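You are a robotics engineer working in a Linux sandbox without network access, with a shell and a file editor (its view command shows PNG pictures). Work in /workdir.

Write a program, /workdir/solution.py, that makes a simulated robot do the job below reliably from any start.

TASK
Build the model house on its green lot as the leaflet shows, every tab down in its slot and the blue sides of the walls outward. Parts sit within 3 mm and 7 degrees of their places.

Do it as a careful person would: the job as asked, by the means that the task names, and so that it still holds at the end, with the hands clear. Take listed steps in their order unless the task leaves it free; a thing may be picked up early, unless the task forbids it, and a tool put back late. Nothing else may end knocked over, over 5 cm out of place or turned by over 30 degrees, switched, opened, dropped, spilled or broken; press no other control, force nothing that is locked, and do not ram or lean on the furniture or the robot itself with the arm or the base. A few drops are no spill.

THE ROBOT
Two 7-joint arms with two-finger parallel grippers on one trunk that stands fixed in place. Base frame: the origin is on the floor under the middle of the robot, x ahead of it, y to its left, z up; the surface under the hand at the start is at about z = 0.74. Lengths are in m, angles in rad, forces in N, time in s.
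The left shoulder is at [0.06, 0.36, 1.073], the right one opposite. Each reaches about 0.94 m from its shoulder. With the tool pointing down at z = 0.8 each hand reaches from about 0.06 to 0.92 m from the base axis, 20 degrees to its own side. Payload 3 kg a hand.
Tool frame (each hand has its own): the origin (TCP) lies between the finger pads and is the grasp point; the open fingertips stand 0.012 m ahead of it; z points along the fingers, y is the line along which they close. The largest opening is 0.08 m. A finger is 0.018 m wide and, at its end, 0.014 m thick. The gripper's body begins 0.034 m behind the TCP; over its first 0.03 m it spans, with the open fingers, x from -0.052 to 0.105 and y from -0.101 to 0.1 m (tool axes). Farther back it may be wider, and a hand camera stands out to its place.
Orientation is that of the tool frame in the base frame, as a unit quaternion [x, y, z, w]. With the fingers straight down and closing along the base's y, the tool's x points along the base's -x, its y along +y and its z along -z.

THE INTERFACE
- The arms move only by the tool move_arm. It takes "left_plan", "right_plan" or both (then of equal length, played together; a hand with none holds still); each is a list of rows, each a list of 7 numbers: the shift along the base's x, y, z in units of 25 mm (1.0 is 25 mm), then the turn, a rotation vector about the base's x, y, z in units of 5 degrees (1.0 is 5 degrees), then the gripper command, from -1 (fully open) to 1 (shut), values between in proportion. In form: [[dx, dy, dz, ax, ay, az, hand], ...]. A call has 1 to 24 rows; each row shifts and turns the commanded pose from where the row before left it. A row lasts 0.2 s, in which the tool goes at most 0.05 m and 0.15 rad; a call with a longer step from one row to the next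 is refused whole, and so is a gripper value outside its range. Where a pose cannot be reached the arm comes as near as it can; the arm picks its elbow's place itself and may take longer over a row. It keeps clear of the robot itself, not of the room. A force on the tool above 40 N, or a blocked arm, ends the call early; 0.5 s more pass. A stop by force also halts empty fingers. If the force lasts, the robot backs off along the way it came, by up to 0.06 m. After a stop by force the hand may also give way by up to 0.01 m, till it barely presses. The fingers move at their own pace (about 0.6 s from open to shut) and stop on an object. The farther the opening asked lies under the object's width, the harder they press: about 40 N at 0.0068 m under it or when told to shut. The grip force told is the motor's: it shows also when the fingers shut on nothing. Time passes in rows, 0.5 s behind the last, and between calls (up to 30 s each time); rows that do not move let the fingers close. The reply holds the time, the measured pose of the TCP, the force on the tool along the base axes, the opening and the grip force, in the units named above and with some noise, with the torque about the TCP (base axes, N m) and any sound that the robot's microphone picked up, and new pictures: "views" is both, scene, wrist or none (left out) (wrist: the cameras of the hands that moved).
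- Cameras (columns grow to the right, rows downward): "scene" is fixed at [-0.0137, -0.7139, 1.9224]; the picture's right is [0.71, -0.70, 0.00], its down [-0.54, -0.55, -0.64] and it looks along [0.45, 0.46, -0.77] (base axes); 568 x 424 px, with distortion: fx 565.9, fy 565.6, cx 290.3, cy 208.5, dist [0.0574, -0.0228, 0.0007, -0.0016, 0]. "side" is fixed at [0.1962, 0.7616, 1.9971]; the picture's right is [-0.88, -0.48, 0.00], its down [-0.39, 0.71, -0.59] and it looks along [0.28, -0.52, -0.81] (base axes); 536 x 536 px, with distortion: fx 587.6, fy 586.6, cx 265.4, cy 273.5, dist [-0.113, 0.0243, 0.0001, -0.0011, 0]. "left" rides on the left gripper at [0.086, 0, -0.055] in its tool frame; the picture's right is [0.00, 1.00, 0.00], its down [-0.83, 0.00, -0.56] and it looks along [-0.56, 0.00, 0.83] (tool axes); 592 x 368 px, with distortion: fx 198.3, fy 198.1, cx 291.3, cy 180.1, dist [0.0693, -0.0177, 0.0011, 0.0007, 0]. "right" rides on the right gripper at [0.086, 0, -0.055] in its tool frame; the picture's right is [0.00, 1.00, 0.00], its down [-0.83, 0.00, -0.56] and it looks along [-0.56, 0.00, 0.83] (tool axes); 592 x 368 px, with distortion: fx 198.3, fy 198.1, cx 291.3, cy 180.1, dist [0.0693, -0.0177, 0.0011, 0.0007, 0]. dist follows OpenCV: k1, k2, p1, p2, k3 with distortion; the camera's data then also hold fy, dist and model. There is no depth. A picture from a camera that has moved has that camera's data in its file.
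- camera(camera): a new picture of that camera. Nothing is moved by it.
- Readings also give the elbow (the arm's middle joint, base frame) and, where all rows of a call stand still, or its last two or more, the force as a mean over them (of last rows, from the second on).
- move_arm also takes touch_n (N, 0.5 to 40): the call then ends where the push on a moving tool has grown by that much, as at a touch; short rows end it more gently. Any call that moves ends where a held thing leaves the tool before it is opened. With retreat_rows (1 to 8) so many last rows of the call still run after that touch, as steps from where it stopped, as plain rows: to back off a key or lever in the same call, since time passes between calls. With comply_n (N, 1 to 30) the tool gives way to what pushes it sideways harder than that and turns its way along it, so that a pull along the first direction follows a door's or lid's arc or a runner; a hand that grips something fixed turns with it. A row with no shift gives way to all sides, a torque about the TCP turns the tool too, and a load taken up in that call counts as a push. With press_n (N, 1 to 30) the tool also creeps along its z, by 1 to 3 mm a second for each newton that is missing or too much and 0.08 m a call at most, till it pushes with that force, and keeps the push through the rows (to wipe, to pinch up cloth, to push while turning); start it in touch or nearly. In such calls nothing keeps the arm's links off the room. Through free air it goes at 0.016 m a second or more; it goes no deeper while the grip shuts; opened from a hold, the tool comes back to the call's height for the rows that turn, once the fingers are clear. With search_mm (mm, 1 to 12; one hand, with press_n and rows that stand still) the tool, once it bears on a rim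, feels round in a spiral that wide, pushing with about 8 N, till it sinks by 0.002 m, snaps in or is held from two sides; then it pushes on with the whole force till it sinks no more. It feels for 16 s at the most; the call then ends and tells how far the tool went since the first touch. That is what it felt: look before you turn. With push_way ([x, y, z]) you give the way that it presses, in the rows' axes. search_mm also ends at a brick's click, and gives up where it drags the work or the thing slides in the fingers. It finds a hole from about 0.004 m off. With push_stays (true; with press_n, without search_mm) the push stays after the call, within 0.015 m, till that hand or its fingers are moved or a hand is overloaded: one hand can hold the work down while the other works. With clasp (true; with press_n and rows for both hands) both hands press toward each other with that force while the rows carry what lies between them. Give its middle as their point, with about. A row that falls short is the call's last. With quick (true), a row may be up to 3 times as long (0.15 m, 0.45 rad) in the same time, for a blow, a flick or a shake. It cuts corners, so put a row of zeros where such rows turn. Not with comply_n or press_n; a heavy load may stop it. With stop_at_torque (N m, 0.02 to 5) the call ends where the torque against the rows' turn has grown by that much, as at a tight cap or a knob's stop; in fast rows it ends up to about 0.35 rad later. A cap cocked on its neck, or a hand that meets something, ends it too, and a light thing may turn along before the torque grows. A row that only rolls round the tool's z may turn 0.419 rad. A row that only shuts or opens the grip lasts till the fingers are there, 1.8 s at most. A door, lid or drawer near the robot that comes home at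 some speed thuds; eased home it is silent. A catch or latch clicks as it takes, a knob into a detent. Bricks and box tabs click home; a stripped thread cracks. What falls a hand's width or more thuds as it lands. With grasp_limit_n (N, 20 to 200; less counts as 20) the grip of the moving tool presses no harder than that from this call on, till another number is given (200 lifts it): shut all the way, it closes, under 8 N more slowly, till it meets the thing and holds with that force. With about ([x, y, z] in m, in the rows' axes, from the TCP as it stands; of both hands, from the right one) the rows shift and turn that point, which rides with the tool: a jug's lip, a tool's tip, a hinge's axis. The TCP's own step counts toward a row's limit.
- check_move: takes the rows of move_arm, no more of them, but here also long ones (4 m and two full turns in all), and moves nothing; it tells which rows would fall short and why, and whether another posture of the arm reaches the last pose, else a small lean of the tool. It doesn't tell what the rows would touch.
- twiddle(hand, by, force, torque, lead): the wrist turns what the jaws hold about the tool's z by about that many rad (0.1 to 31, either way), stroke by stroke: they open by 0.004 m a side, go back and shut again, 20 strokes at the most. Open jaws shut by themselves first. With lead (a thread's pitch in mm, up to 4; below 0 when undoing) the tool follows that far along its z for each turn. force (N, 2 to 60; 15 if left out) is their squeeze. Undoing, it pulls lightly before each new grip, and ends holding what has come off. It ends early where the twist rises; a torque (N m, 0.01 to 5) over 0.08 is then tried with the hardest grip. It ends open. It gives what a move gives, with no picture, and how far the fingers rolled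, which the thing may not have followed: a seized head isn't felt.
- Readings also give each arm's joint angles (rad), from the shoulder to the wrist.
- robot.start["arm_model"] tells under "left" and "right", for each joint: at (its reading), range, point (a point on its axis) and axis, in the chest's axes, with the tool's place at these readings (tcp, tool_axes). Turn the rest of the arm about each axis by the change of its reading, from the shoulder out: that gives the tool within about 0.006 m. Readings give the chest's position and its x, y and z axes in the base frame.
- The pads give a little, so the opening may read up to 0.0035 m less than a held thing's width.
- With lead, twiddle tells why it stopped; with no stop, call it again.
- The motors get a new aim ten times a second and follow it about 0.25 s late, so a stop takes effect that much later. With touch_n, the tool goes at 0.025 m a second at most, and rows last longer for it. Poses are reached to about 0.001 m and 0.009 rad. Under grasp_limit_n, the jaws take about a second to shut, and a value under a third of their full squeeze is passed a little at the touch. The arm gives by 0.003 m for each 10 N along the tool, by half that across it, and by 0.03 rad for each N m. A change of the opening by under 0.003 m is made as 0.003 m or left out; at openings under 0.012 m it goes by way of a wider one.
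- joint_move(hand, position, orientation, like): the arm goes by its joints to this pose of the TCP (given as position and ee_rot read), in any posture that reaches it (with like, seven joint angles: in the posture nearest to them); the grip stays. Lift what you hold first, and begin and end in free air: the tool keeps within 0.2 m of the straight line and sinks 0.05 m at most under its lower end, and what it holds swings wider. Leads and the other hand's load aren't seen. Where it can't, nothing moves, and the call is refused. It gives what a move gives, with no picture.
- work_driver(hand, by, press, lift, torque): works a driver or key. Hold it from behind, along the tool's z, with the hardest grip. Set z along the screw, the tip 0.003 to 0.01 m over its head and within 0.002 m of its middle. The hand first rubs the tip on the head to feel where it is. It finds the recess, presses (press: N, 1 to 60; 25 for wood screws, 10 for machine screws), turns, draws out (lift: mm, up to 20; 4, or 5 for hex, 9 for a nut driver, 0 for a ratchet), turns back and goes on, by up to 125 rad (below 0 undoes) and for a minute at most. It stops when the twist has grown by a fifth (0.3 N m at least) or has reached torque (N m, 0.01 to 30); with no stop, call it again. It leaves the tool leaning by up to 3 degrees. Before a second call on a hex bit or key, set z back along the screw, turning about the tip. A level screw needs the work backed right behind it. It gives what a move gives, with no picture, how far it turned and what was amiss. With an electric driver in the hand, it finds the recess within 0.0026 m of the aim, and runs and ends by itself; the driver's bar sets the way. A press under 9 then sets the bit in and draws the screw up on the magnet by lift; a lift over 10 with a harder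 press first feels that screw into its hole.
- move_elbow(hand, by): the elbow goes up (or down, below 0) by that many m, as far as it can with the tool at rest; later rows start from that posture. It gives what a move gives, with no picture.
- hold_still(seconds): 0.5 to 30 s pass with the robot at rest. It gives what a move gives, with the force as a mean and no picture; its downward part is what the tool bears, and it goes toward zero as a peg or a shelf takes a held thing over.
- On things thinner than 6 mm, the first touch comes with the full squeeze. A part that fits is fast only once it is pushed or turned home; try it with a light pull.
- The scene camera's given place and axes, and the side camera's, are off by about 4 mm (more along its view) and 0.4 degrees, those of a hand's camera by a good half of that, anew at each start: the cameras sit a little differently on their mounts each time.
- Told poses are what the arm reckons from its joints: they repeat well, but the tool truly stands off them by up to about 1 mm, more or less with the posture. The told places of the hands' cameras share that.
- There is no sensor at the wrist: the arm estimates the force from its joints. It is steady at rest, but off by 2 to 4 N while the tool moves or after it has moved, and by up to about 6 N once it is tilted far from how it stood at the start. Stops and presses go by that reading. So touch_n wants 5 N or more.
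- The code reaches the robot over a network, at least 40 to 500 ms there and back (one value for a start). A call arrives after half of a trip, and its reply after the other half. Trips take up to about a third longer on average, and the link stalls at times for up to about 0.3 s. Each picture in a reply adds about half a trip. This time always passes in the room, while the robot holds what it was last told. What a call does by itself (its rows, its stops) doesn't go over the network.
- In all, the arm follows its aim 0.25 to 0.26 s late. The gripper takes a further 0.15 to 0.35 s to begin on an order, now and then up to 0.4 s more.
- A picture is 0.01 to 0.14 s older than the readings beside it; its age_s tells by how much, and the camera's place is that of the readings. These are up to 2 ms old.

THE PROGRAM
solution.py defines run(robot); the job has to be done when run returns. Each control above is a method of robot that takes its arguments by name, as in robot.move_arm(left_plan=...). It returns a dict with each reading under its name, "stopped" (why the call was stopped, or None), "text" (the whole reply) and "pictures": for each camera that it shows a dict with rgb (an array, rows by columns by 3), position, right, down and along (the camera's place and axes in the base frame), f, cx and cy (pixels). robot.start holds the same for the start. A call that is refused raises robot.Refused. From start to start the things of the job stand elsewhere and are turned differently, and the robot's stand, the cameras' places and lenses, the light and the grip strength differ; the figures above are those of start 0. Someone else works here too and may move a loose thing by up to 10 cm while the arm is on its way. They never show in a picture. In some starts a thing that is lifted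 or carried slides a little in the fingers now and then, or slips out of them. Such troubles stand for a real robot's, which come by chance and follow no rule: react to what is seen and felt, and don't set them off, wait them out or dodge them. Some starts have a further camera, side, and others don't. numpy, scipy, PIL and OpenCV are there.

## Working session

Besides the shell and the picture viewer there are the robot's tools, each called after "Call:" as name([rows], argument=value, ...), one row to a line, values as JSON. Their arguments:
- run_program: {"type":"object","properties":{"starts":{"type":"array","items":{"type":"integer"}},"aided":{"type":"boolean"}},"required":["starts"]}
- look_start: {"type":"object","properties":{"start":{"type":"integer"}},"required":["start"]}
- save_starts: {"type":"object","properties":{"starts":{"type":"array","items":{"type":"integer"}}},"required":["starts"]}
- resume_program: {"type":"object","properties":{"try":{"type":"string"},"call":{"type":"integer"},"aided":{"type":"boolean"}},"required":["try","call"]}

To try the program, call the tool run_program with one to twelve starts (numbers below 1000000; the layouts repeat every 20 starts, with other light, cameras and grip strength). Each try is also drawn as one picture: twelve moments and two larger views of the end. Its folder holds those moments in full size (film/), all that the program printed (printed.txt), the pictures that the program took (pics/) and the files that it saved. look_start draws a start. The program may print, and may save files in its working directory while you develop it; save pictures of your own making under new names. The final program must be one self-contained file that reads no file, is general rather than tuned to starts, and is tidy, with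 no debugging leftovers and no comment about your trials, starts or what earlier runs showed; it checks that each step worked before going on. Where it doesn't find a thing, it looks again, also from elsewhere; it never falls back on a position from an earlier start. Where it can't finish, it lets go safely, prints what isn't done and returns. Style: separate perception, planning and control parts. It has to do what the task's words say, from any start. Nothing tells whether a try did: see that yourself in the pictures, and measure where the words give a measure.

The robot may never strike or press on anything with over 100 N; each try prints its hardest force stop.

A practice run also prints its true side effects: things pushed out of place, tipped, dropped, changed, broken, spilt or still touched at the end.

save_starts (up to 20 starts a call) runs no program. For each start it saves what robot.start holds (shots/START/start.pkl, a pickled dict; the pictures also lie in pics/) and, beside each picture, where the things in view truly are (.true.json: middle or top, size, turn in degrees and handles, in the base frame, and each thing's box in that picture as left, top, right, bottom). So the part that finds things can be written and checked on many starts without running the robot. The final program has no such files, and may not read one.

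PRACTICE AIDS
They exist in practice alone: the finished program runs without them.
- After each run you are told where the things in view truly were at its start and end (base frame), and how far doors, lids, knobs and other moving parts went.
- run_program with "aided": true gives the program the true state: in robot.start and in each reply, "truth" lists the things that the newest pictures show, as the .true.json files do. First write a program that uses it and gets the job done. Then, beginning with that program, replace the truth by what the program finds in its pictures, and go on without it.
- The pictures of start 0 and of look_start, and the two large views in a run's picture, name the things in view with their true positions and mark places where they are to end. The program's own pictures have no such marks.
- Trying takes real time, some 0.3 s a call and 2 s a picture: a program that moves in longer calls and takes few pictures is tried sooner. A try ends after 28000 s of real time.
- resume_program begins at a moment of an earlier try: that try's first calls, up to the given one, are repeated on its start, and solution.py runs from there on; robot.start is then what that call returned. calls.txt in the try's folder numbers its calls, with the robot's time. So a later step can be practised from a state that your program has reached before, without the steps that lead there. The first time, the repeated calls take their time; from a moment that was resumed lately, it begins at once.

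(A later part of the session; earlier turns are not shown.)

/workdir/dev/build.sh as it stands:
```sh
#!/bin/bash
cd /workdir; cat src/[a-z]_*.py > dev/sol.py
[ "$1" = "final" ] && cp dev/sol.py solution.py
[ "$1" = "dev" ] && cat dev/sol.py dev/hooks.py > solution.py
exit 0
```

```bash
cd /workdir; sed -n 420,810p src/c_perception.py
```

```text
def lowest(kind, poses):
    return (poses[..., 2, :3] @ kind.body.corners.T).min(-1) + poses[..., 2, 3]


def unexplained_spots(kind, views, table, count, near=None):
    """The places (x, y) that show most of this kind's colours where no known thing accounts for them."""
    cell = 6 * MM
    low, high = table.low, table.high
    if near is not None:
        low, high = np.maximum(low, near[0][:2] - near[1]), np.minimum(high, near[0][:2] + near[1])
    if (high - low < 2 * cell).any():
        return []
    grid = table.grid(low, high, cell)
    paints = np.flatnonzero(np.bincount(kind.skin.paint) > 0.15 * len(kind.skin.paint))
    strength = np.zeros(grid.shape[:2], np.float32)
    for height in (6, 20, 35, 55, 75, 100):
        total, seen = 0, 1
        for view in views:
            local = apply(inverse(view.camera).astype(np.float32), grid + np.float32(height * MM) * EZ)
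            gains, in_sight = zip(*[view.evidence(local, paint) for paint in paints])
            total, seen = total + np.max(gains, 0), seen + in_sight[0]
        strength = np.maximum(strength, total / seen - 0.5)
    strength = cv2.GaussianBlur(strength.astype(np.float32), (0, 0), 0.35 * kind.body.radius / cell)
    spots = []
    while len(spots) < count and strength.max() > 0.02:
        spots.append(grid[np.unravel_index(strength.argmax(), strength.shape)][:2].astype(float))
        strength[np.linalg.norm(grid[..., :2] - spots[-1], axis=2) < 0.9 * kind.body.radius] = 0
    return spots


def scatter(poses, middle, shifts, turns, rng):
    """The poses with random shifts and random turns about the given middle, of these spreads."""
    turned = poses.copy()
    turned[:, :3, :3] = Rotation.from_rotvec(rng.normal(size=(len(poses), 3)) * turns).as_matrix() @ poses[:, :3, :3]
    turned[:, :3, 3] += (poses[:, :3, :3] - turned[:, :3, :3]) @ middle + rng.normal(size=(len(poses), 3)) * shifts
    return turned


def distinct(kind, poses, scores, count, apart):
    """The best poses that do not just repeat one another."""
    probes = np.c_[kind.body.middle + np.vstack([np.eye(3), -np.eye(3)]) * 0.7 * kind.body.radius, np.ones(6)].T
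    if kind.is_round:
        probes = probes[:, [2, 5]]
    order = np.argsort(-scores)[:50 * count]
    marks = (poses[order] @ probes)[:, :3]
    alive, chosen = np.ones(len(order), bool), []
    while alive.any() and len(chosen) < count:
        chosen.append(order[alive.argmax()])
        for twin in kind.twins[:2]:
            alive &= np.linalg.norm(marks - (poses[chosen[-1]] @ twin @ probes)[:3], axis=1).max(1) > apart
    return poses[chosen]


def climb(kind, poses, views, table, level, rng):
    """Improve guesses by colour alone, trying ever smaller random changes on ever fewer of them."""
    radius, middle = kind.body.radius, kind.body.middle
    poses = distinct(kind, poses, colour_scores(kind, poses, views, 100)[0], 24, 0.5 * radius)
    for size, count, samples in ((0.2, 24, 100), (0.15, 16, 150), (0.1, 12, 200), (0.08, 8, 300), (0.05, 6, 400),
                                 (0.035, 5, 500), (0.025, 4, 600), (0.015, 4, 800)):
        poses, brood = poses[:count], 600 // count // (1 + samples // 400)
        tilting = (np.arange(brood * len(poses)) % 2)[:, None] * (not level)
        spread = np.where(np.arange(brood * len(poses)) % brood, size, 0)[:, None] * np.where(EZ, tilting, 1)
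        turns = 1.3 * spread[:, :1] * np.where(EZ, 1, tilting)
        tries = scatter(np.repeat(poses, brood, 0), middle, spread * radius, turns, rng)
        if not level:
            tries[:, 2, 3] += np.maximum(0, np.minimum(table.height, np.repeat(lowest(kind, poses), brood))
                                         - lowest(kind, tries))
        scores = colour_scores(kind, tries, views, samples)[0].reshape(len(poses), brood)
        best = scores.argmax(1) + brood * np.arange(len(poses))
        poses = distinct(kind, tries[best], scores.max(1), count, 0.15 * radius)
    return poses


def level_freedom(thing, reach=5):
    return Freedom(shift(thing.middle), (reach, reach, 0.15), (0.04, 0.04, reach))


def loose_freedom(thing):
    return Freedom(shift(thing.middle), 4, 8)


def held_freedom(kind, tool):
    return Freedom(tool, (2, 0.5, 2), (2, 3, 2) if kind.is_round else (0.5, 3, 0.5))


def slot_freedom(at):
    return Freedom(at, (0.7, 0.7, 2), (1, 1.5, 1))


def view_freedom():
    return Freedom(np.eye(4), 1.2, 0.25)


def nearest_rest(kind, rest, at):
    """The orientation nearest to that of a pose in which the thing lies on the same side as in `rest`."""
    downs = kind.twins[:, :3, :3] @ -rest[2, :3]
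    return bring(at[:3, :3] @ downs[(downs @ -at[2, :3]).argmax()], -EZ) @ pose(at[:3, :3])


def rested_pose(thing, table):
    """The nearest pose in which the thing could rest on the bare table."""
    kind = thing.kind
    rested = min((nearest_rest(kind, rest, thing.pose) for rest in kind.rests),
                 key=lambda at: angle_between(at, thing.pose))
    rested[:3, 3] = thing.middle - apply(rested, kind.body.middle)
    rested[2, 3] += table.height - lowest(kind, rested)
    return rested


def polish(kind, guess, views, table, level=False):
    """Fit a guess to the edges; returns the thing so posed and how well it fits."""
    thing = Thing(kind, guess)
    adjust({thing: level_freedom(thing) if level else loose_freedom(thing)}, views)
    fit = judge(thing, views)
    rested = Thing(kind, rested_pose(thing, table))
    if (not level and angle_between(rested.pose, thing.pose) < 14 * DEG
            and abs(rested.middle - thing.middle)[2] < 6 * MM):
        adjust({rested: level_freedom(rested)}, views, (3, 2, 2))
        rested_fit = judge(rested, views)
        rested_fit.score += 0.08 * abs(rested_fit.score)
        if rested_fit.score > fit.score:
            return rested, rested_fit
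    return thing, fit


def best_of(candidates):
    return max(candidates, key=lambda pair: pair[1].score)


def favoured(candidate, factor):
    candidate[1].score *= factor
    return candidate


def turn_over(thing, fit, views, table, level=False):
    """Of a fitted thing and the same turned end for end, the one that fits best."""
    candidates, middle = [(thing, fit)], thing.kind.body.middle
    for axis in np.eye(3)[2 if level else 0:]:
        if len(thing.kind.twins) == 1 or axis[0]:
            flipped = thing.pose @ shift(middle) @ turn(axis, np.pi) @ shift(-middle)
            candidates.append(polish(thing.kind, flipped, views, table, level))
    return best_of(candidates)


def is_convincing(thing, fit, table, rivalled):
    """Whether a fit needs no further search: it is clear, and has beaten a rival or rests as things do."""
    return (fit.good and fit.edges > 0.65
            and (rivalled or angle_between(rested_pose(thing, table), thing.pose) < 2 * DEG))


def is_buried(thing, known):
    """Whether much of a thing would lie inside other things."""
    points = apply(thing.pose, thing.kind.skin.point[:200].astype(float))
    return any((other.kind.body.distance(apply(inverse(other.pose), points)) < -2 * MM).mean() > 0.4 for other in known)


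def search(kind, views, known, table, near=None, level=False, hint=None):
    """The best pose of a thing of this kind in the views, on the whole table or `near` (point, radius).

    Returns the thing and its fit, or None. A `level` thing stands upright on the table; a `hint`
    is the pose in which it was last seen.
    """
    rng, found = np.random.default_rng(len(views)), []
    for view in views:
        view.expect(known)
    berths = np.array([host.pose @ at @ flip for host in known for name, at in host.kind.berths
                       if name == kind.name for flip in HALF_TURN])
    if hint is not None:
        found.append(polish(kind, hint, views, table, level))
        kept = [at for at in berths if distance_between(at, hint) < 4 * MM
                and angle_between(nearest_twin(kind, at, hint), hint) < 8 * DEG]
        found.append(favoured(polish(kind, kept[0], views, table, True), 1.3) if kept
                     else turn_over(*found[0], views, table, level))
    if len(berths):
        found += [favoured(polish(kind, guess, views, table, True), 1.1)
                  for guess in distinct(kind, berths, colour_scores(kind, berths, views, None)[0], 2, 5 * MM)]
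    radius, middle, relief = kind.body.radius, kind.body.middle, Relief([] if level else known, table)
    turns = np.array([spin @ rest for rest in kind.rests[:1 if level else None] for spin in ANY_TURN])
    for tried, spot in enumerate(unexplained_spots(kind, views, table, 4 if near else 9, near)):
        if found and is_convincing(*best_of(found), table, tried):
            break
        poses = np.repeat(turns, 900 // len(turns), 0)
        if not level:
            poses = np.vstack([poses, scatter(poses[::2], middle, 0, 0.6, rng)])
        poses[:, :3, 3] = np.r_[spot, 0] - poses[:, :3, :3] @ middle
        poses = relief.rest(kind, scatter(poses, middle, 0.2 * radius * (1 - EZ), 0.1 * EZ, rng))
        best = best_of(polish(kind, guess, views, table, level)
                       for guess in climb(kind, poses, views, table, level, rng))
        best = turn_over(*best, views, table, level)
        found += [] if is_buried(best[0], known) else [best]
    return best_of(found) if found else None


def find_stand(views, table):
    """The leaflet's stand: it faces the robot from the far side of the table."""
    for view in views:
        view.expect([])
    poses = np.array([flat_pose(x, y, table.height, yaw * DEG) for x in np.arange(0.9, 1.25, 0.025)
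                      for y in np.arange(-0.4, 0.41, 0.05) for yaw in range(-30, 31, 10)])
    guesses = climb(SHEET_FOOT, poses, views, table, True, np.random.default_rng(0))
    return best_of(polish(STAND, guess, views, table, True) for guess in guesses)[0].pose


class World:
    """What is believed to stand where."""

    def __init__(self):
        self.table = Table()
        self.stand, self.lot, self.rack, self.strip = [Thing(kind) for kind in (STAND, LOT, RACK, STRIP)]
        self.parts = [Thing(kind) for kind, _, _ in LEAFLET_STEPS]

    @property
    def bases(self):
        return [self.lot, self.rack, self.strip]

    def known(self, *left_out):
        return [thing for thing in [self.stand, *self.bases, *self.parts]
                if thing.pose is not None and thing not in left_out]

    def riders(self, base, within=4 * MM):
        """The parts that stand in the slots of a base."""
        if base.pose is None:
            return []
        return [part for part in self.parts if part.pose is not None and any(
            name == part.kind.name and distance_between(base.pose @ at, part.pose) < within
            for name, at in base.kind.berths)]

    def move(self, thing, to):
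        for rider in self.riders(thing):
            rider.pose = to @ inverse(thing.pose) @ rider.pose
        thing.pose = to

    def forget(self, thing):
        """Give up the place of a part; a base keeps its own till it is found, for the sake of its riders."""
        if thing not in self.bases:
            thing.pose = None

    def find(self, thing, views, near=None, margin=0):
        """Search the views for the thing; adopt the best pose if it fits well, and `margin` times better than before.

        Returns whether it does, and where the best pose lies (None if nothing looks like the thing).
        """
        known = self.known(thing, *self.riders(thing))
        found = search(thing.kind, views, known, self.table, near, thing in self.bases, thing.pose)
        if found is None:
            return False, None
        best, fit = self.fit_loaded(thing, found[0].pose, views, known) if thing in self.bases else found
        unmistakable = thing is self.lot and thing.pose is None and fit.plausible and fit.colour > 2
        sure = unmistakable or fit.good and (not margin or fit.score > margin * judge(thing, views).score)
        if sure:
            self.move(thing, best.pose)
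        return sure, best.middle

    def fit_loaded(self, base, at, views, known):
        """Fit a base with the parts that stand in it: they hide much of it, and tell which end is which."""
        if base.pose is not None:
            cargo = [(rider.kind, inverse(base.pose) @ rider.pose) for rider in self.riders(base)]
            at = min(at @ HALF_TURN, key=lambda T: angle_between(T, base.pose))
        else:
            cargo = list(zip(RACK_ORDER, RACK_SLOTS)) if base is self.rack else []
            at = max(at @ base.kind.twins, key=lambda T: sum(
                colour_scores(kind, (T @ slot)[None], views, None)[0][0] for kind, slot in cargo))
        for view in views:
            view.expect(known + [Thing(kind, at @ slot) for kind, slot in cargo])
        return polish(base.kind, at, views, self.table, True)

    def fill_rack(self):
        """Until each is looked at, the walls are taken to stand in the rack as the kit is packed."""
        waiting = list(self.parts)
        for kind, slot in zip(RACK_ORDER, RACK_SLOTS):
            waiting.pop([part.kind for part in waiting].index(kind)).pose = self.rack.pose @ slot

    def absent(self, views, *left_out):
        """The known things whose colours are missing where the views should show them."""
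        for view in views:
            view.expect(self.known())
        absent = []
        for thing in self.known(self.stand, *left_out):
            skin, expected, met = thing.kind.skin, 0, 0
            for view in views:
                relative = inverse(view.camera) @ thing.pose
                local = apply(relative, skin.point)
                index = view.index(view.pixels(local))
                area = np.maximum(-dot(local, skin.normal @ relative[:3, :3].T), 0) / np.maximum(local[:, 2], 0.02) ** 3
                area *= view.inland.take(index) & (np.abs(view.backdrop.nearness.take(index) * local[:, 2] - 1) < 0.015)
                area *= (local[:, 2] > 0.04) * view.focal ** 2 * skin.area / len(local)
                expected += area.sum()
                met += area @ (COLOUR_ODDS[skin.paint, view.code.take(index)] > 0)
            if expected > 80 and met < 0.55 * expected:
                absent.append(thing)
        return absent

    def review(self, views, *left_out):
        """Find again whatever loose thing is no longer where it was."""
        left_out = [*left_out, *self.riders(self.lot)]
        for thing in self.absent(views, *left_out):
            if thing in self.bases or thing in self.absent(views, *left_out):
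                self.find(thing, views, (thing.middle, 0.15), margin=2)

    def calibrate(self, views):
        """Fit the lot and the cameras' true places on their mounts together."""
        for view in views:
            view.expect(self.known(self.lot))
        adjust({self.lot: Freedom(self.lot.pose, (5, 5, 2), (0.1, 0.1, 3))}, views, (5, 4, 3, 2, 2),
               {view: Freedom(np.eye(4), 0.3, 0.08) for view in views},
               {view.eye: Freedom(np.eye(4), (2, 2, 4), 0.35) for view in views})
        rise = self.lot.pose[2, 3] - LOT_HEIGHT - self.table.height
        self.table.height += rise
        for thing in self.known(self.lot):
            thing.pose = shift(0, 0, rise) @ thing.pose

    def confirm(self, part, view):
        """Whether a close view shows everything as it is believed to be; it trims the part's pose."""
        view.expect(self.known(part))
        trimmed = Thing(part.kind, part.pose)
        adjust({trimmed: Freedom(shift(part.middle), (1.2, 1.2, 0.5), (0.7, 0.7, 1.5))}, [view], (5, 4, 3, 2))
        if not judge(trimmed, [view]).good:
            return False
        part.pose = trimmed.pose
        return True

    def best_fit(self, kind, guesses, freedom, views, doubt):
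        """Fit each guess within its freedom; one that ends far from the first must do better by the share `doubt`.

        The first view sets the frame, the others may be a little off it. Returns the pose and its fit.
        """
        def fitted(guess):
            trial = Thing(kind, guess)
            adjust({trial: freedom(guess)}, views, (5, 4, 3, 2), {view: view_freedom() for view in views[1:]})
            fit = judge(trial, views)
            for view in views:
                view.slack = np.eye(4)
            return favoured((trial.pose, fit), 1 - doubt * min(misfit(trial, guesses[0]).worst / (6 * MM), 1))

        return best_of(map(fitted, guesses))

    def fit_in_hand(self, part, tool, views):
        """Fit a held part, which can only have slid, turned or, if round, rolled between the pads. Returns the fit."""
        kind, rng, downhill = part.kind, np.random.default_rng(0), unit(tool[2, 1] * tool[:3, 1] - EZ)
        for view in views:
            view.expect(self.known(part), aloft=True)
        slid = np.array([tool @ shift(x * MM, 0, z * MM) @ turn(EY, angle * DEG) @ inverse(tool) @ part.pose
                         for x, z, angle in rng.normal(size=(900, 3))
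                         * rng.choice([[2, 2, 2], [5, 5, 6], [8, 8, 25]], 900)])
        rolled = [shift(tool[:3, 3]) @ turn((part.pose @ spin)[:3, 0], angle * DEG) @ shift(-tool[:3, 3]) @ part.pose
                  for angle in (8, 20) for spin in ANY_TURN[::4] if kind.is_round]
        guesses = [*(shift(sag * MM * downhill) @ part.pose for sag in (0, 3, 6, 9)), *rolled,
                   *distinct(kind, slid, colour_scores(kind, slid, views, 500)[0], 3, 3 * MM)]
        at, fit = self.best_fit(kind, guesses, lambda _: held_freedom(kind, tool), views, 0.3)
        if misfit(part, at).worst > 6 * MM:
            at, fit = self.best_fit(kind, [at], lambda _: held_freedom(kind, tool), views, 0)
        as_believed = fit.plausible and misfit(part, at).worst < 4 * MM
        if fit.good or as_believed:
            part.pose = at
        fit.credible = fit.good or as_believed and fit.edges > 0.48
        return fit

    def fit_in_slot(self, part, seat, views):
        """Fit a part that should stand in its slot, where it can only sit high or rock. Returns the fit."""
        for view in views:
            view.expect(self.known(part))
        guesses = [seat @ shift(0, 0, rise * MM) @ turn(EY, rock * DEG)
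                   for rise, rock in ((0, 0), (3, 0), (6, 0), (3, 3), (3, -3))]
        part.pose = self.best_fit(part.kind, guesses, slot_freedom, views, 0.15)[0]
        return self.fit_with_lot(part, slot_freedom(part.pose), views)[0]

    def fit_with_lot(self, part, freedom, views):
        """Fit a part and the lot together, in the frame of the first view. Returns how well each fits."""
        lot = Thing(LOT, self.lot.pose)
        for view in views:
            view.expect(self.known(self.lot, part))
            view.slack = np.eye(4)
        adjust({part: freedom, lot: Freedom(lot.pose, (2, 2, 0.8), (0.15, 0.15, 1))}, views, (5, 4, 3, 2, 2),
               {view: view_freedom() for view in views[1:]})
        for view in views:
            view.expect(self.known(self.lot))
        lot_fit = judge(lot, views)
        if lot_fit.good or lot_fit.plausible:
            riders = [rider for rider in self.riders(self.lot) if rider is not part]
            for thing in [*riders, self.lot]:
                thing.pose = lot.pose @ inverse(self.lot.pose) @ thing.pose
        for view in views:
            view.expect(self.known(part))
        return judge(part, views), lot_fit
```

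```bash
cd /workdir; sed -i 's/^                area = np.maximum(-dot(local, skin.normal @ relative\[:3, :3\].T), 0) \/ np.maximum(local\[:, 2\], 0.02) \*\* 3$/&/' src/c_perception.py; dev/build.sh final; awk 'length>120{print FILENAME":"FNR":"length}' solution.py; md5sum solution.py; tail -5 solution.py
```

```text
e9f8fcb5bc0e2406d142f5d3a2d8fa8c  solution.py
            stage()
        except (Impasse, Setback) as reason:
            print('stopped:', reason)
    missing = [part.kind.name for part in builder.steps if part not in builder.placed or part in builder.flawed]
    print('not done: ' + ', '.join(missing) if missing else 'the house is built')
```

Call:
run_program(starts=[200,201,202,203,204,205,206,207,208,209])

```text
start 200: the program ran to its end; ended at 1260 s after 604 calls; force stops 0; side effects: none; picture: runs/021_start200/film.png
truly, at the start (base frame, m): model lot middle [0.566, 0.073, 0.751], turned 12.0 degrees; notched hall wall middle [0.737, 0.303, 0.778], turned 21.0 degrees; cross wall middle [0.724, 0.335, 0.778], turned 21.0 degrees; cross wall middle [0.712, 0.366, 0.778], turned 21.0 degrees; window wall middle [0.7, 0.398, 0.779], turned 21.0 degrees; door wall middle [0.687, 0.43, 0.779], turned 21.0 degrees; gable wall middle [0.675, 0.461, 0.793], turned 21.0 degrees; gable wall middle [0.663, 0.493, 0.793], turned 21.0 degrees; picket fence middle [0.65, 0.525, 0.764], turned 21.0 degrees; model chimney middle [0.565, -0.16, 0.804], turned -90.0 degrees; model porch middle [0.75, -0.354, 0.766], turned 148.0 degrees; model cypress middle [0.515, -0.456, 0.753], turned -166.0 degrees; model cypress middle [0.651, -0.486, 0.753], turned 153.0 degrees; model cherry tree middle [0.412, -0.135, 0.774],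 turned -26.0 degrees; model yard sign middle [0.711, -0.412, 0.768], turned 180.0 degrees; model roof middle [0.731, -0.217, 0.764], turned 6.0 degrees
truly, at the end (base frame, m): model lot middle [0.566, 0.073, 0.751], turned 12.0 degrees; notched hall wall middle [0.55, 0.1, 0.783], turned 12.0 degrees; cross wall middle [0.519, 0.094, 0.783], turned -79.0 degrees; cross wall middle [0.581, 0.107, 0.783], turned -78.0 degrees; window wall middle [0.54, 0.151, 0.785], turned -168.0 degrees; door wall middle [0.56, 0.05, 0.785], turned 12.0 degrees; gable wall middle [0.465, 0.083, 0.798], turned -78.0 degrees; gable wall middle [0.635, 0.118, 0.798], turned 102.0 degrees; picket fence middle [0.648, 0.475, 0.758], turned 0.0 degrees; model chimney middle [0.648, 0.121, 0.809], turned -168.0 degrees; model porch middle [0.529, 0.027, 0.78], turned -169.0 degrees; model cypress middle [0.436, 0.069, 0.801], turned 112.0 degrees; model cypress middle [0.426, 0.116, 0.801], turned 128.0 degrees; model cherry tree middle [0.696, 0.038, 0.787], turned 127.0 degrees; model yard sign middle [0.472, -0.019, 0.781], turned 12.0 degrees; model roof middle [0.55, 0.101, 0.836], turned 12.0 degrees
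setback: the cherry tree is not seen where it was
setback: the cherry tree slipped out of the fingers
setback: the fence slipped out of the fingers
setback: there was no room to take the fence
setback: there was no room to take the fence
setback: there was no room to take the fence
setback: there was no room to take the fence
setback: there was no room to take the fence
setback: there was no room to take the fence
setback: there was no room to take the fence
setback: there was no room to take the fence
setback: there was no room to take the fence
setback: there was no room to take the fence
setback: there was no room to take the fence
setback: there was no room to take the fence
setback: there was no room to take the fence
setback: there was no room to take the fence
setback: there was no room to take the fence
stopped: there was no room to take the fence
not done: fence

start 201: the program ran to its end; ended at 1038 s after 526 calls; force stops 0; side effects: none; picture: runs/021_start201/film.png
truly, at the start (base frame, m): model lot middle [0.676, 0.004, 0.751], turned -81.0 degrees; notched hall wall middle [0.612, 0.215, 0.778], turned -6.0 degrees; cross wall middle [0.615, 0.249, 0.778], turned -6.0 degrees; cross wall middle [0.619, 0.283, 0.778], turned -6.0 degrees; window wall middle [0.622, 0.317, 0.779], turned -6.0 degrees; door wall middle [0.626, 0.35, 0.779], turned -6.0 degrees; gable wall middle [0.629, 0.384, 0.793], turned -6.0 degrees; gable wall middle [0.633, 0.418, 0.793], turned -6.0 degrees; picket fence middle [0.636, 0.452, 0.764], turned -6.0 degrees; model chimney middle [0.588, -0.211, 0.804], turned -94.0 degrees; model porch middle [0.792, -0.51, 0.766], turned -103.0 degrees; model cypress middle [0.468, -0.096, 0.753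], turned -25.0 degrees; model cypress middle [0.655, -0.281, 0.753], turned 121.0 degrees; model cherry tree middle [0.471, -0.261, 0.774], turned -151.0 degrees; model yard sign middle [0.49, -0.453, 0.768], turned -26.0 degrees; model roof middle [0.765, -0.298, 0.764], turned -106.0 degrees
truly, at the end (base frame, m): model lot middle [0.676, 0.004, 0.751], turned -81.0 degrees; notched hall wall middle [0.704, 0.019, 0.783], turned -81.0 degrees; cross wall middle [0.699, 0.05, 0.783], turned 9.0 degrees; cross wall middle [0.71, -0.013, 0.783], turned -171.0 degrees; window wall middle [0.756, 0.028, 0.785], turned 99.0 degrees; door wall middle [0.653, 0.011, 0.785], turned -81.0 degrees; gable wall middle [0.69, 0.105, 0.798], turned -171.0 degrees; gable wall middle [0.719, -0.067, 0.798], turned 9.0 degrees; picket fence middle [0.592, -0.04, 0.769], turned -80.0 degrees; model chimney middle [0.72, -0.08, 0.809], turned -80.0 degrees; model porch middle [0.632, 0.042, 0.78], turned -81.0 degrees; model cypress middle [0.677, 0.134, 0.801], turned 7.0 degrees; model cypress middle [0.725, 0.142, 0.801], turned -152.0 degrees; model cherry tree middle [0.637, -0.124, 0.787], turned -164.0 degrees; model yard sign middle [0.587, 0.102, 0.781], turned -81.0 degrees; model roof middle [0.705, 0.019, 0.836], turned -81.0 degrees
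setback: the roof is not seen where it was
the house is built

start 202: the program ran to its end; ended at 1396 s after 568 calls; force stops 0; side effects: none; picture: runs/021_start202/film.png
truly, at the start (base frame, m): model lot middle [0.674, 0.11, 0.751], turned 162.0 degrees; notched hall wall middle [0.687, 0.354, 0.778], turned -8.0 degrees; cross wall middle [0.692, 0.387, 0.778], turned -8.0 degrees; cross wall middle [0.697, 0.421, 0.778], turned -8.0 degrees; window wall middle [0.701, 0.455, 0.779], turned -8.0 degrees; door wall middle [0.706, 0.488, 0.779], turned -8.0 degrees; gable wall middle [0.711, 0.522, 0.793], turned -8.0 degrees; gable wall middle [0.716, 0.556, 0.793], turned -8.0 degrees; picket fence middle [0.72, 0.589, 0.764], turned -8.0 degrees; model chimney middle [0.615, -0.11, 0.804], turned -90.0 degrees; model porch middle [0.538, -0.411, 0.766], turned 90.0 degrees; model cypress middle [0.693, -0.156, 0.756], turned -93.0 degrees; model cypress middle [0.545, -0.308, 0.754], turned -112.0 degrees; model cherry tree middle [0.517, -0.18, 0.774], turned 148.0 degrees; model yard sign middle [0.725, -0.385, 0.768], turned 56.0 degrees; model roof middle [0.775, -0.215, 0.764], turned -86.0 degrees
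truly, at the end (base frame, m): model lot middle [0.674, 0.11, 0.751], turned 162.0 degrees; notched hall wall middle [0.674, 0.079, 0.783], turned -18.0 degrees; cross wall middle [0.705, 0.069, 0.783], turned -108.0 degrees; cross wall middle [0.644, 0.088, 0.783], turned -108.0 degrees; window wall middle [0.659, 0.03, 0.785], turned -18.0 degrees; door wall middle [0.69, 0.128, 0.785], turned 162.0 degrees; gable wall middle [0.757, 0.052, 0.798], turned 72.0 degrees; gable wall middle [0.592, 0.105, 0.798], turned -108.0 degrees; picket fence middle [0.673, 0.205, 0.769], turned -18.0 degrees; model chimney middle [0.579, 0.11, 0.809], turned -18.0 degrees; model porch middle [0.729, 0.133, 0.78], turned 162.0 degrees; model cypress middle [0.775, 0.005, 0.801], turned 47.0 degrees; model cypress middle [0.79, 0.05, 0.801], turned 3.0 degrees; model cherry tree middle [0.579, 0.204, 0.787], turned 156.0 degrees; model yard sign middle [0.802, 0.145, 0.781], turned 162.0 degrees; model roof middle [0.675, 0.079, 0.836], turned 162.0 degrees
setback: the porch has to be taken anew
setback: the sign has to be taken anew
setback: the fence is not seen to be seated
the house is built

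start 203: the program ran to its end; ended at 1218 s after 547 calls; force stops 0; side effects: none; picture: runs/021_start203/film.png
truly, at the start (base frame, m): model lot middle [0.558, 0.047, 0.751], turned 152.0 degrees; notched hall wall middle [0.72, 0.277, 0.778], turned 18.0 degrees; cross wall middle [0.709, 0.309, 0.778], turned 18.0 degrees; cross wall middle [0.699, 0.341, 0.778], turned 18.0 degrees; window wall middle [0.688, 0.374, 0.779], turned 18.0 degrees; door wall middle [0.677, 0.406, 0.779], turned 18.0 degrees; gable wall middle [0.667, 0.438, 0.793], turned 18.0 degrees; gable wall middle [0.656, 0.471, 0.793], turned 18.0 degrees; picket fence middle [0.645, 0.503, 0.764], turned 18.0 degrees; model chimney middle [0.665, -0.16, 0.804], turned -90.0 degrees; model porch middle [0.79, -0.086, 0.766], turned -15.0 degrees; model cypress middle [0.606, -0.343, 0.753], turned 28.0 degrees; model cypress middle [0.585, -0.278, 0.753], turned -100.0 degrees; model cherry tree middle [0.549, -0.164, 0.774], turned 122.0 degrees; model yard sign middle [0.789, -0.139, 0.768], turned 111.0 degrees; model roof middle [0.837, -0.311, 0.764], turned 88.0 degrees
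truly, at the end (base frame, m): model lot middle [0.558, 0.047, 0.751], turned 152.0 degrees; notched hall wall middle [0.553, 0.016, 0.783], turned -28.0 degrees; cross wall middle [0.581, 0.001, 0.783], turned 62.0 degrees; cross wall middle [0.525, 0.031, 0.783], turned -118.0 degrees; window wall middle [0.528, -0.03, 0.785], turned -28.0 degrees; door wall middle [0.577, 0.061, 0.785], turned 152.0 degrees; gable wall middle [0.629, -0.026, 0.798], turned 62.0 degrees; gable wall middle [0.477, 0.057, 0.798], turned -118.0 degrees; picket fence middle [0.575, 0.14, 0.769], turned -28.0 degrees; model chimney middle [0.464, 0.064, 0.809], turned 152.0 degrees; model porch middle [0.616, 0.059, 0.78], turned -28.0 degrees; model cypress middle [0.638, -0.076, 0.801], turned -9.0 degrees; model cypress middle [0.66, -0.033, 0.801], turned 84.0 degrees; model cherry tree middle [0.481, 0.156, 0.787], turned 131.0 degrees; model yard sign middle [0.69, 0.058, 0.781], turned 152.0 degrees; model roof middle [0.553, 0.016, 0.836], turned 152.0 degrees
setback: the cross wall or the lot has shifted
setback: the cross wall slipped out of the fingers
setback: the cypress is not seen where it was
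the house is built

start 204: the program ran to its end; ended at 1240 s after 561 calls; force stops 0; side effects: none; picture: runs/021_start204/film.png
truly, at the start (base frame, m): model lot middle [0.622, 0.037, 0.751], turned -176.0 degrees; notched hall wall middle [0.547, 0.268, 0.778], turned 8.0 degrees; cross wall middle [0.542, 0.301, 0.778], turned 8.0 degrees; cross wall middle [0.538, 0.335, 0.778], turned 8.0 degrees; window wall middle [0.533, 0.369, 0.779], turned 8.0 degrees; door wall middle [0.528, 0.402, 0.779], turned 8.0 degrees; gable wall middle [0.523, 0.436, 0.793], turned 8.0 degrees; gable wall middle [0.518, 0.47, 0.793], turned 8.0 degrees; picket fence middle [0.514, 0.503, 0.764], turned 8.0 degrees; model chimney middle [0.574, -0.145, 0.804], turned -89.0 degrees; model porch middle [0.757, -0.114, 0.766], turned 163.0 degrees; model cypress middle [0.617, -0.508, 0.753], turned 136.0 degrees; model cypress middle [0.479, -0.253, 0.753], turned 75.0 degrees; model cherry tree middle [0.396, -0.487, 0.774], turned 61.0 degrees; model yard sign middle [0.402, -0.372, 0.768], turned 39.0 degrees; model roof middle [0.778, -0.3, 0.764], turned 76.0 degrees
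truly, at the end (base frame, m): model lot middle [0.622, 0.037, 0.751], turned -176.0 degrees; notched hall wall middle [0.634, 0.008, 0.783], turned 4.0 degrees; cross wall middle [0.666, 0.01, 0.783], turned -86.0 degrees; cross wall middle [0.603, 0.006, 0.783], turned -86.0 degrees; window wall middle [0.638, -0.044, 0.785], turned 4.0 degrees; door wall middle [0.631, 0.06, 0.785], turned -176.0 degrees; gable wall middle [0.721, 0.014, 0.798], turned 94.0 degrees; gable wall middle [0.548, 0.002, 0.798], turned -86.0 degrees; picket fence middle [0.586, 0.125, 0.769], turned 4.0 degrees; model chimney middle [0.534, 0.001, 0.809], turned -176.0 degrees; model porch middle [0.665, 0.078, 0.78], turned -176.0 degrees; model cypress middle [0.755, -0.024, 0.801], turned 105.0 degrees; model cypress middle [0.751, 0.024, 0.801], turned -44.0 degrees; model cherry tree middle [0.498, 0.089, 0.787], turned -165.0 degrees; model yard sign middle [0.728, 0.117, 0.781], turned -176.0 degrees; model roof middle [0.635, 0.008, 0.836], turned -176.0 degrees
setback: the door wall slipped out of the fingers
the house is built

start 205: the program ran to its end; ended at 1143 s after 549 calls; force stops 0; side effects: none; picture: runs/021_start205/film.png
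truly, at the start (base frame, m): model lot middle [0.683, 0.022, 0.751], turned 169.0 degrees; notched hall wall middle [0.771, 0.275, 0.778], turned 3.0 degrees; cross wall middle [0.769, 0.308, 0.778], turned 3.0 degrees; cross wall middle [0.767, 0.342, 0.778], turned 3.0 degrees; window wall middle [0.766, 0.376, 0.779], turned 3.0 degrees; door wall middle [0.764, 0.41, 0.779], turned 3.0 degrees; gable wall middle [0.762, 0.444, 0.793], turned 3.0 degrees; gable wall middle [0.76, 0.478, 0.793], turned 3.0 degrees; picket fence middle [0.759, 0.512, 0.764], turned 3.0 degrees; model chimney middle [0.639, -0.156, 0.804], turned -86.0 degrees; model porch middle [0.572, -0.348, 0.766], turned -27.0 degrees; model cypress middle [0.585, -0.431, 0.754], turned -70.0 degrees; model cypress middle [0.598, -0.284, 0.753], turned -12.0 degrees; model cherry tree middle [0.825, -0.455, 0.774], turned 72.0 degrees; model yard sign middle [0.662, -0.5, 0.768], turned 58.0 degrees; model roof middle [0.852, -0.28, 0.764], turned -161.0 degrees
truly, at the end (base frame, m): model lot middle [0.683, 0.022, 0.751], turned 169.0 degrees; notched hall wall middle [0.687, -0.01, 0.783], turned -11.0 degrees; cross wall middle [0.718, -0.016, 0.783], turned -101.0 degrees; cross wall middle [0.656, -0.004, 0.783], turned -101.0 degrees; window wall middle [0.677, -0.061, 0.785], turned -11.0 degrees; door wall middle [0.697, 0.041, 0.785], turned 168.0 degrees; gable wall middle [0.772, -0.027, 0.798], turned 79.0 degrees; gable wall middle [0.602, 0.008, 0.798], turned -101.0 degrees; picket fence middle [0.671, 0.116, 0.769], turned -11.0 degrees; model chimney middle [0.589, 0.01, 0.809], turned 168.0 degrees; model porch middle [0.734, 0.05, 0.78], turned -11.0 degrees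; model cypress middle [0.804, -0.025, 0.801], turned 97.0 degrees; model cypress middle [0.795, -0.072, 0.801], turned 20.0 degrees; model cherry tree middle [0.577, 0.104, 0.787], turned -153.0 degrees; model yard sign middle [0.806, 0.071, 0.781], turned 168.0 degrees; model roof middle [0.687, -0.01, 0.836], turned 169.0 degrees
setback: the sign has to be taken anew
the house is built

start 206: the program ran to its end; ended at 1151 s after 507 calls; force stops 0; side effects: none; picture: runs/021_start206/film.png
truly, at the start (base frame, m): model lot middle [0.69, -0.1, 0.751], turned -90.0 degrees; notched hall wall middle [0.641, 0.108, 0.778], turned -11.0 degrees; cross wall middle [0.648, 0.141, 0.778], turned -11.0 degrees; cross wall middle [0.654, 0.175, 0.778], turned -11.0 degrees; window wall middle [0.661, 0.208, 0.779], turned -11.0 degrees; door wall middle [0.667, 0.241, 0.779], turned -11.0 degrees; gable wall middle [0.674, 0.275, 0.793], turned -11.0 degrees; gable wall middle [0.68, 0.308, 0.793], turned -11.0 degrees; picket fence middle [0.687, 0.341, 0.764], turned -11.0 degrees; model chimney middle [0.615, -0.31, 0.804], turned -90.0 degrees; model porch middle [0.49, -0.487, 0.766], turned 144.0 degrees; model cypress middle [0.849, -0.196, 0.753], turned 63.0 degrees; model cypress middle [0.549, -0.323, 0.753], turned 0.0 degrees; model cherry tree middle [0.514, -0.607, 0.774], turned -94.0 degrees; model yard sign middle [0.654, -0.45, 0.768], turned 90.0 degrees; model roof middle [0.78, -0.432, 0.764], turned -110.0 degrees
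truly, at the end (base frame, m): model lot middle [0.69, -0.1, 0.751], turned -90.0 degrees; notched hall wall middle [0.72, -0.09, 0.783], turned -90.0 degrees; cross wall middle [0.72, -0.058, 0.783], turned -180.0 degrees; cross wall middle [0.72, -0.122, 0.783], turned -180.0 degrees; window wall middle [0.772, -0.09, 0.785], turned 90.0 degrees; door wall middle [0.668, -0.09, 0.785], turned -90.0 degrees; gable wall middle [0.72, -0.003, 0.798], turned -180.0 degrees; gable wall middle [0.72, -0.177, 0.798], turned 0.0 degrees; picket fence middle [0.6, -0.13, 0.769], turned -90.0 degrees; model chimney middle [0.72, -0.191, 0.809], turned -90.0 degrees; model porch middle [0.652, -0.055, 0.78], turned 90.0 degrees; model cypress middle [0.712, 0.028, 0.801], turned 160.0 degrees; model cypress middle [0.76, 0.028, 0.801], turned -123.0 degrees; model cherry tree middle [0.63, -0.22, 0.787], turned -80.0 degrees; model yard sign middle [0.618, 0.011, 0.781], turned -90.0 degrees; model roof middle [0.72, -0.09, 0.836], turned -90.0 degrees
setback: the roof is not seen where it was
the house is built

start 207: the program ran to its end; ended at 1187 s after 520 calls; force stops 0; side effects: none; picture: runs/021_start207/film.png
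truly, at the start (base frame, m): model lot middle [0.624, 0.121, 0.751], turned -177.0 degrees; notched hall wall middle [0.605, 0.316, 0.778], turned -18.0 degrees; cross wall middle [0.616, 0.349, 0.778], turned -18.0 degrees; cross wall middle [0.626, 0.381, 0.778], turned -18.0 degrees; window wall middle [0.637, 0.413, 0.779], turned -18.0 degrees; door wall middle [0.647, 0.446, 0.779], turned -18.0 degrees; gable wall middle [0.658, 0.478, 0.793], turned -18.0 degrees; gable wall middle [0.668, 0.51, 0.793], turned -18.0 degrees; picket fence middle [0.679, 0.543, 0.764], turned -18.0 degrees; model chimney middle [0.615, -0.11, 0.804], turned -90.0 degrees; model porch middle [0.585, -0.047, 0.766], turned 82.0 degrees; model cypress middle [0.736, -0.376, 0.753], turned -127.0 degrees; model cypress middle [0.676, -0.061, 0.753], turned 157.0 degrees; model cherry tree middle [0.649, -0.493, 0.774], turned 55.0 degrees; model yard sign middle [0.515, -0.203, 0.768], turned -157.0 degrees; model roof middle [0.757, -0.215, 0.764], turned -112.0 degrees
truly, at the end (base frame, m): model lot middle [0.624, 0.121, 0.751], turned -177.0 degrees; notched hall wall middle [0.635, 0.092, 0.783], turned 3.0 degrees; cross wall middle [0.667, 0.094, 0.783], turned -87.0 degrees; cross wall middle [0.603, 0.09, 0.783], turned -87.0 degrees; window wall middle [0.638, 0.04, 0.785], turned 3.0 degrees; door wall middle [0.633, 0.144, 0.785], turned -177.0 degrees; gable wall middle [0.722, 0.096, 0.798], turned 93.0 degrees; gable wall middle [0.548, 0.088, 0.798], turned -87.0 degrees; picket fence middle [0.589, 0.21, 0.769], turned 3.0 degrees; model chimney middle [0.535, 0.087, 0.809], turned 3.0 degrees; model porch middle [0.667, 0.161, 0.78], turned 3.0 degrees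; model cypress middle [0.753, 0.105, 0.801], turned -2.0 degrees; model cypress middle [0.755, 0.058, 0.801], turned 74.0 degrees; model cherry tree middle [0.501, 0.176, 0.787], turned 40.0 degrees; model yard sign middle [0.731, 0.199, 0.781], turned -177.0 degrees; model roof middle [0.636, 0.092, 0.836], turned -177.0 degrees
the house is built

start 208: the program ran to its end; ended at 884 s after 383 calls; force stops 0; side effects: none; picture: runs/021_start208/film.png
truly, at the start (base frame, m): model lot middle [0.692, -0.043, 0.751], turned -93.0 degrees; notched hall wall middle [0.691, 0.176, 0.778], turned 8.0 degrees; cross wall middle [0.686, 0.21, 0.778], turned 8.0 degrees; cross wall middle [0.681, 0.243, 0.778], turned 8.0 degrees; window wall middle [0.676, 0.277, 0.779], turned 8.0 degrees; door wall middle [0.671, 0.311, 0.779], turned 8.0 degrees; gable wall middle [0.666, 0.344, 0.793], turned 8.0 degrees; gable wall middle [0.661, 0.378, 0.793], turned 8.0 degrees; picket fence middle [0.656, 0.411, 0.764], turned 8.0 degrees; model chimney middle [0.686, -0.243, 0.804], turned -90.0 degrees; model porch middle [0.558, -0.27, 0.766], turned -105.0 degrees; model cypress middle [0.911, -0.27, 0.754], turned 106.0 degrees; model cypress middle [0.541, -0.096, 0.753], turned -128.0 degrees; model cherry tree middle [0.539, -0.506, 0.774], turned 174.0 degrees; model yard sign middle [0.528, -0.364, 0.768], turned 83.0 degrees; model roof middle [0.818, -0.344, 0.764], turned -85.0 degrees
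truly, at the end (base frame, m): model lot middle [0.692, -0.043, 0.751], turned -93.0 degrees; notched hall wall middle [0.722, -0.034, 0.783], turned -93.0 degrees; cross wall middle [0.724, -0.002, 0.783], turned 177.0 degrees; cross wall middle [0.721, -0.066, 0.783], turned 177.0 degrees; window wall middle [0.774, -0.037, 0.785], turned 88.0 degrees; door wall middle [0.67, -0.032, 0.785], turned -93.0 degrees; gable wall middle [0.665, 0.353, 0.793], turned 8.0 degrees; gable wall middle [0.661, 0.378, 0.793], turned 8.0 degrees; picket fence middle [0.656, 0.411, 0.764], turned 8.0 degrees; model chimney middle [0.686, -0.243, 0.804], turned -90.0 degrees; model porch middle [0.558, -0.27, 0.766], turned -105.0 degrees; model cypress middle [0.911, -0.27, 0.754], turned 106.0 degrees; model cypress middle [0.541, -0.096, 0.753], turned -128.0 degrees; model cherry tree middle [0.539, -0.506, 0.774], turned 174.0 degrees; model yard sign middle [0.528, -0.364, 0.768], turned 83.0 degrees; model roof middle [0.818, -0.344, 0.764], turned -85.0 degrees
setback: the hall wall slipped out of the fingers
setback: the window wall or the lot has shifted
setback: the door wall slipped out of the fingers
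setback: the door wall or the lot has shifted
setback: the gable slipped out of the fingers
setback: there was no room to take the gable
setback: there was no room to take the gable
setback: there was no room to take the gable
setback: there was no room to take the gable
setback: there was no room to take the gable
setback: there was no room to take the gable
setback: there was no room to take the gable
setback: there was no room to take the gable
setback: there was no room to take the gable
setback: there was no room to take the gable
setback: there was no room to take the gable
setback: there was no room to take the gable
setback: there was no room to take the gable
setback: there was no room to take the gable
setback: there was no room to take the gable
stopped: there was no room to take the gable
not done: gable, gable, porch, chimney, roof, cherry tree, cypress, cypress, sign, fence

start 209: the program ran to its end; ended at 1141 s after 527 calls; force stops 0; side effects: none; picture: runs/021_start209/film.png
truly, at the start (base frame, m): model lot middle [0.656, -0.012, 0.751], turned 176.0 degrees; notched hall wall middle [0.826, 0.194, 0.778], turned 11.0 degrees; cross wall middle [0.819, 0.227, 0.778], turned 11.0 degrees; cross wall middle [0.813, 0.261, 0.778], turned 11.0 degrees; window wall middle [0.806, 0.294, 0.779], turned 11.0 degrees; door wall middle [0.8, 0.328, 0.779], turned 11.0 degrees; gable wall middle [0.793, 0.361, 0.793], turned 11.0 degrees; gable wall middle [0.787, 0.394, 0.793], turned 11.0 degrees; picket fence middle [0.78, 0.428, 0.764], turned 11.0 degrees; model chimney middle [0.675, -0.279, 0.804], turned -91.0 degrees; model porch middle [0.786, -0.287, 0.766], turned -46.0 degrees; model cypress middle [0.667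, -0.592, 0.753], turned -129.0 degrees; model cypress middle [0.632, -0.232, 0.753], turned -27.0 degrees; model cherry tree middle [0.761, -0.218, 0.774], turned 17.0 degrees; model yard sign middle [0.514, -0.527, 0.768], turned -83.0 degrees; model roof middle [0.863, -0.419, 0.764], turned 169.0 degrees
truly, at the end (base frame, m): model lot middle [0.656, -0.012, 0.751], turned 176.0 degrees; notched hall wall middle [0.664, -0.043, 0.783], turned 177.0 degrees; cross wall middle [0.696, -0.045, 0.783], turned -94.0 degrees; cross wall middle [0.632, -0.041, 0.783], turned -94.0 degrees; window wall middle [0.661, -0.095, 0.785], turned -4.0 degrees; door wall middle [0.668, 0.009, 0.785], turned 177.0 degrees; gable wall middle [0.751, -0.048, 0.798], turned 86.0 degrees; gable wall middle [0.578, -0.037, 0.798], turned -94.0 degrees; picket fence middle [0.632, 0.079, 0.769], turned -4.0 degrees; model chimney middle [0.564, -0.037, 0.809], turned 176.0 degrees; model porch middle [0.704, 0.023, 0.78], turned -4.0 degrees; model cypress middle [0.783, -0.043, 0.801], turned -158.0 degrees; model cypress middle [0.779, -0.091, 0.801], turned -51.0 degrees; model cherry tree middle [0.54, 0.055, 0.787], turned 104.0 degrees; model yard sign middle [0.771, 0.053, 0.781], turned 176.0 degrees; model roof middle [0.663, -0.043, 0.836], turned 176.0 degrees
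setback: the gable or the lot has shifted
the house is built
```

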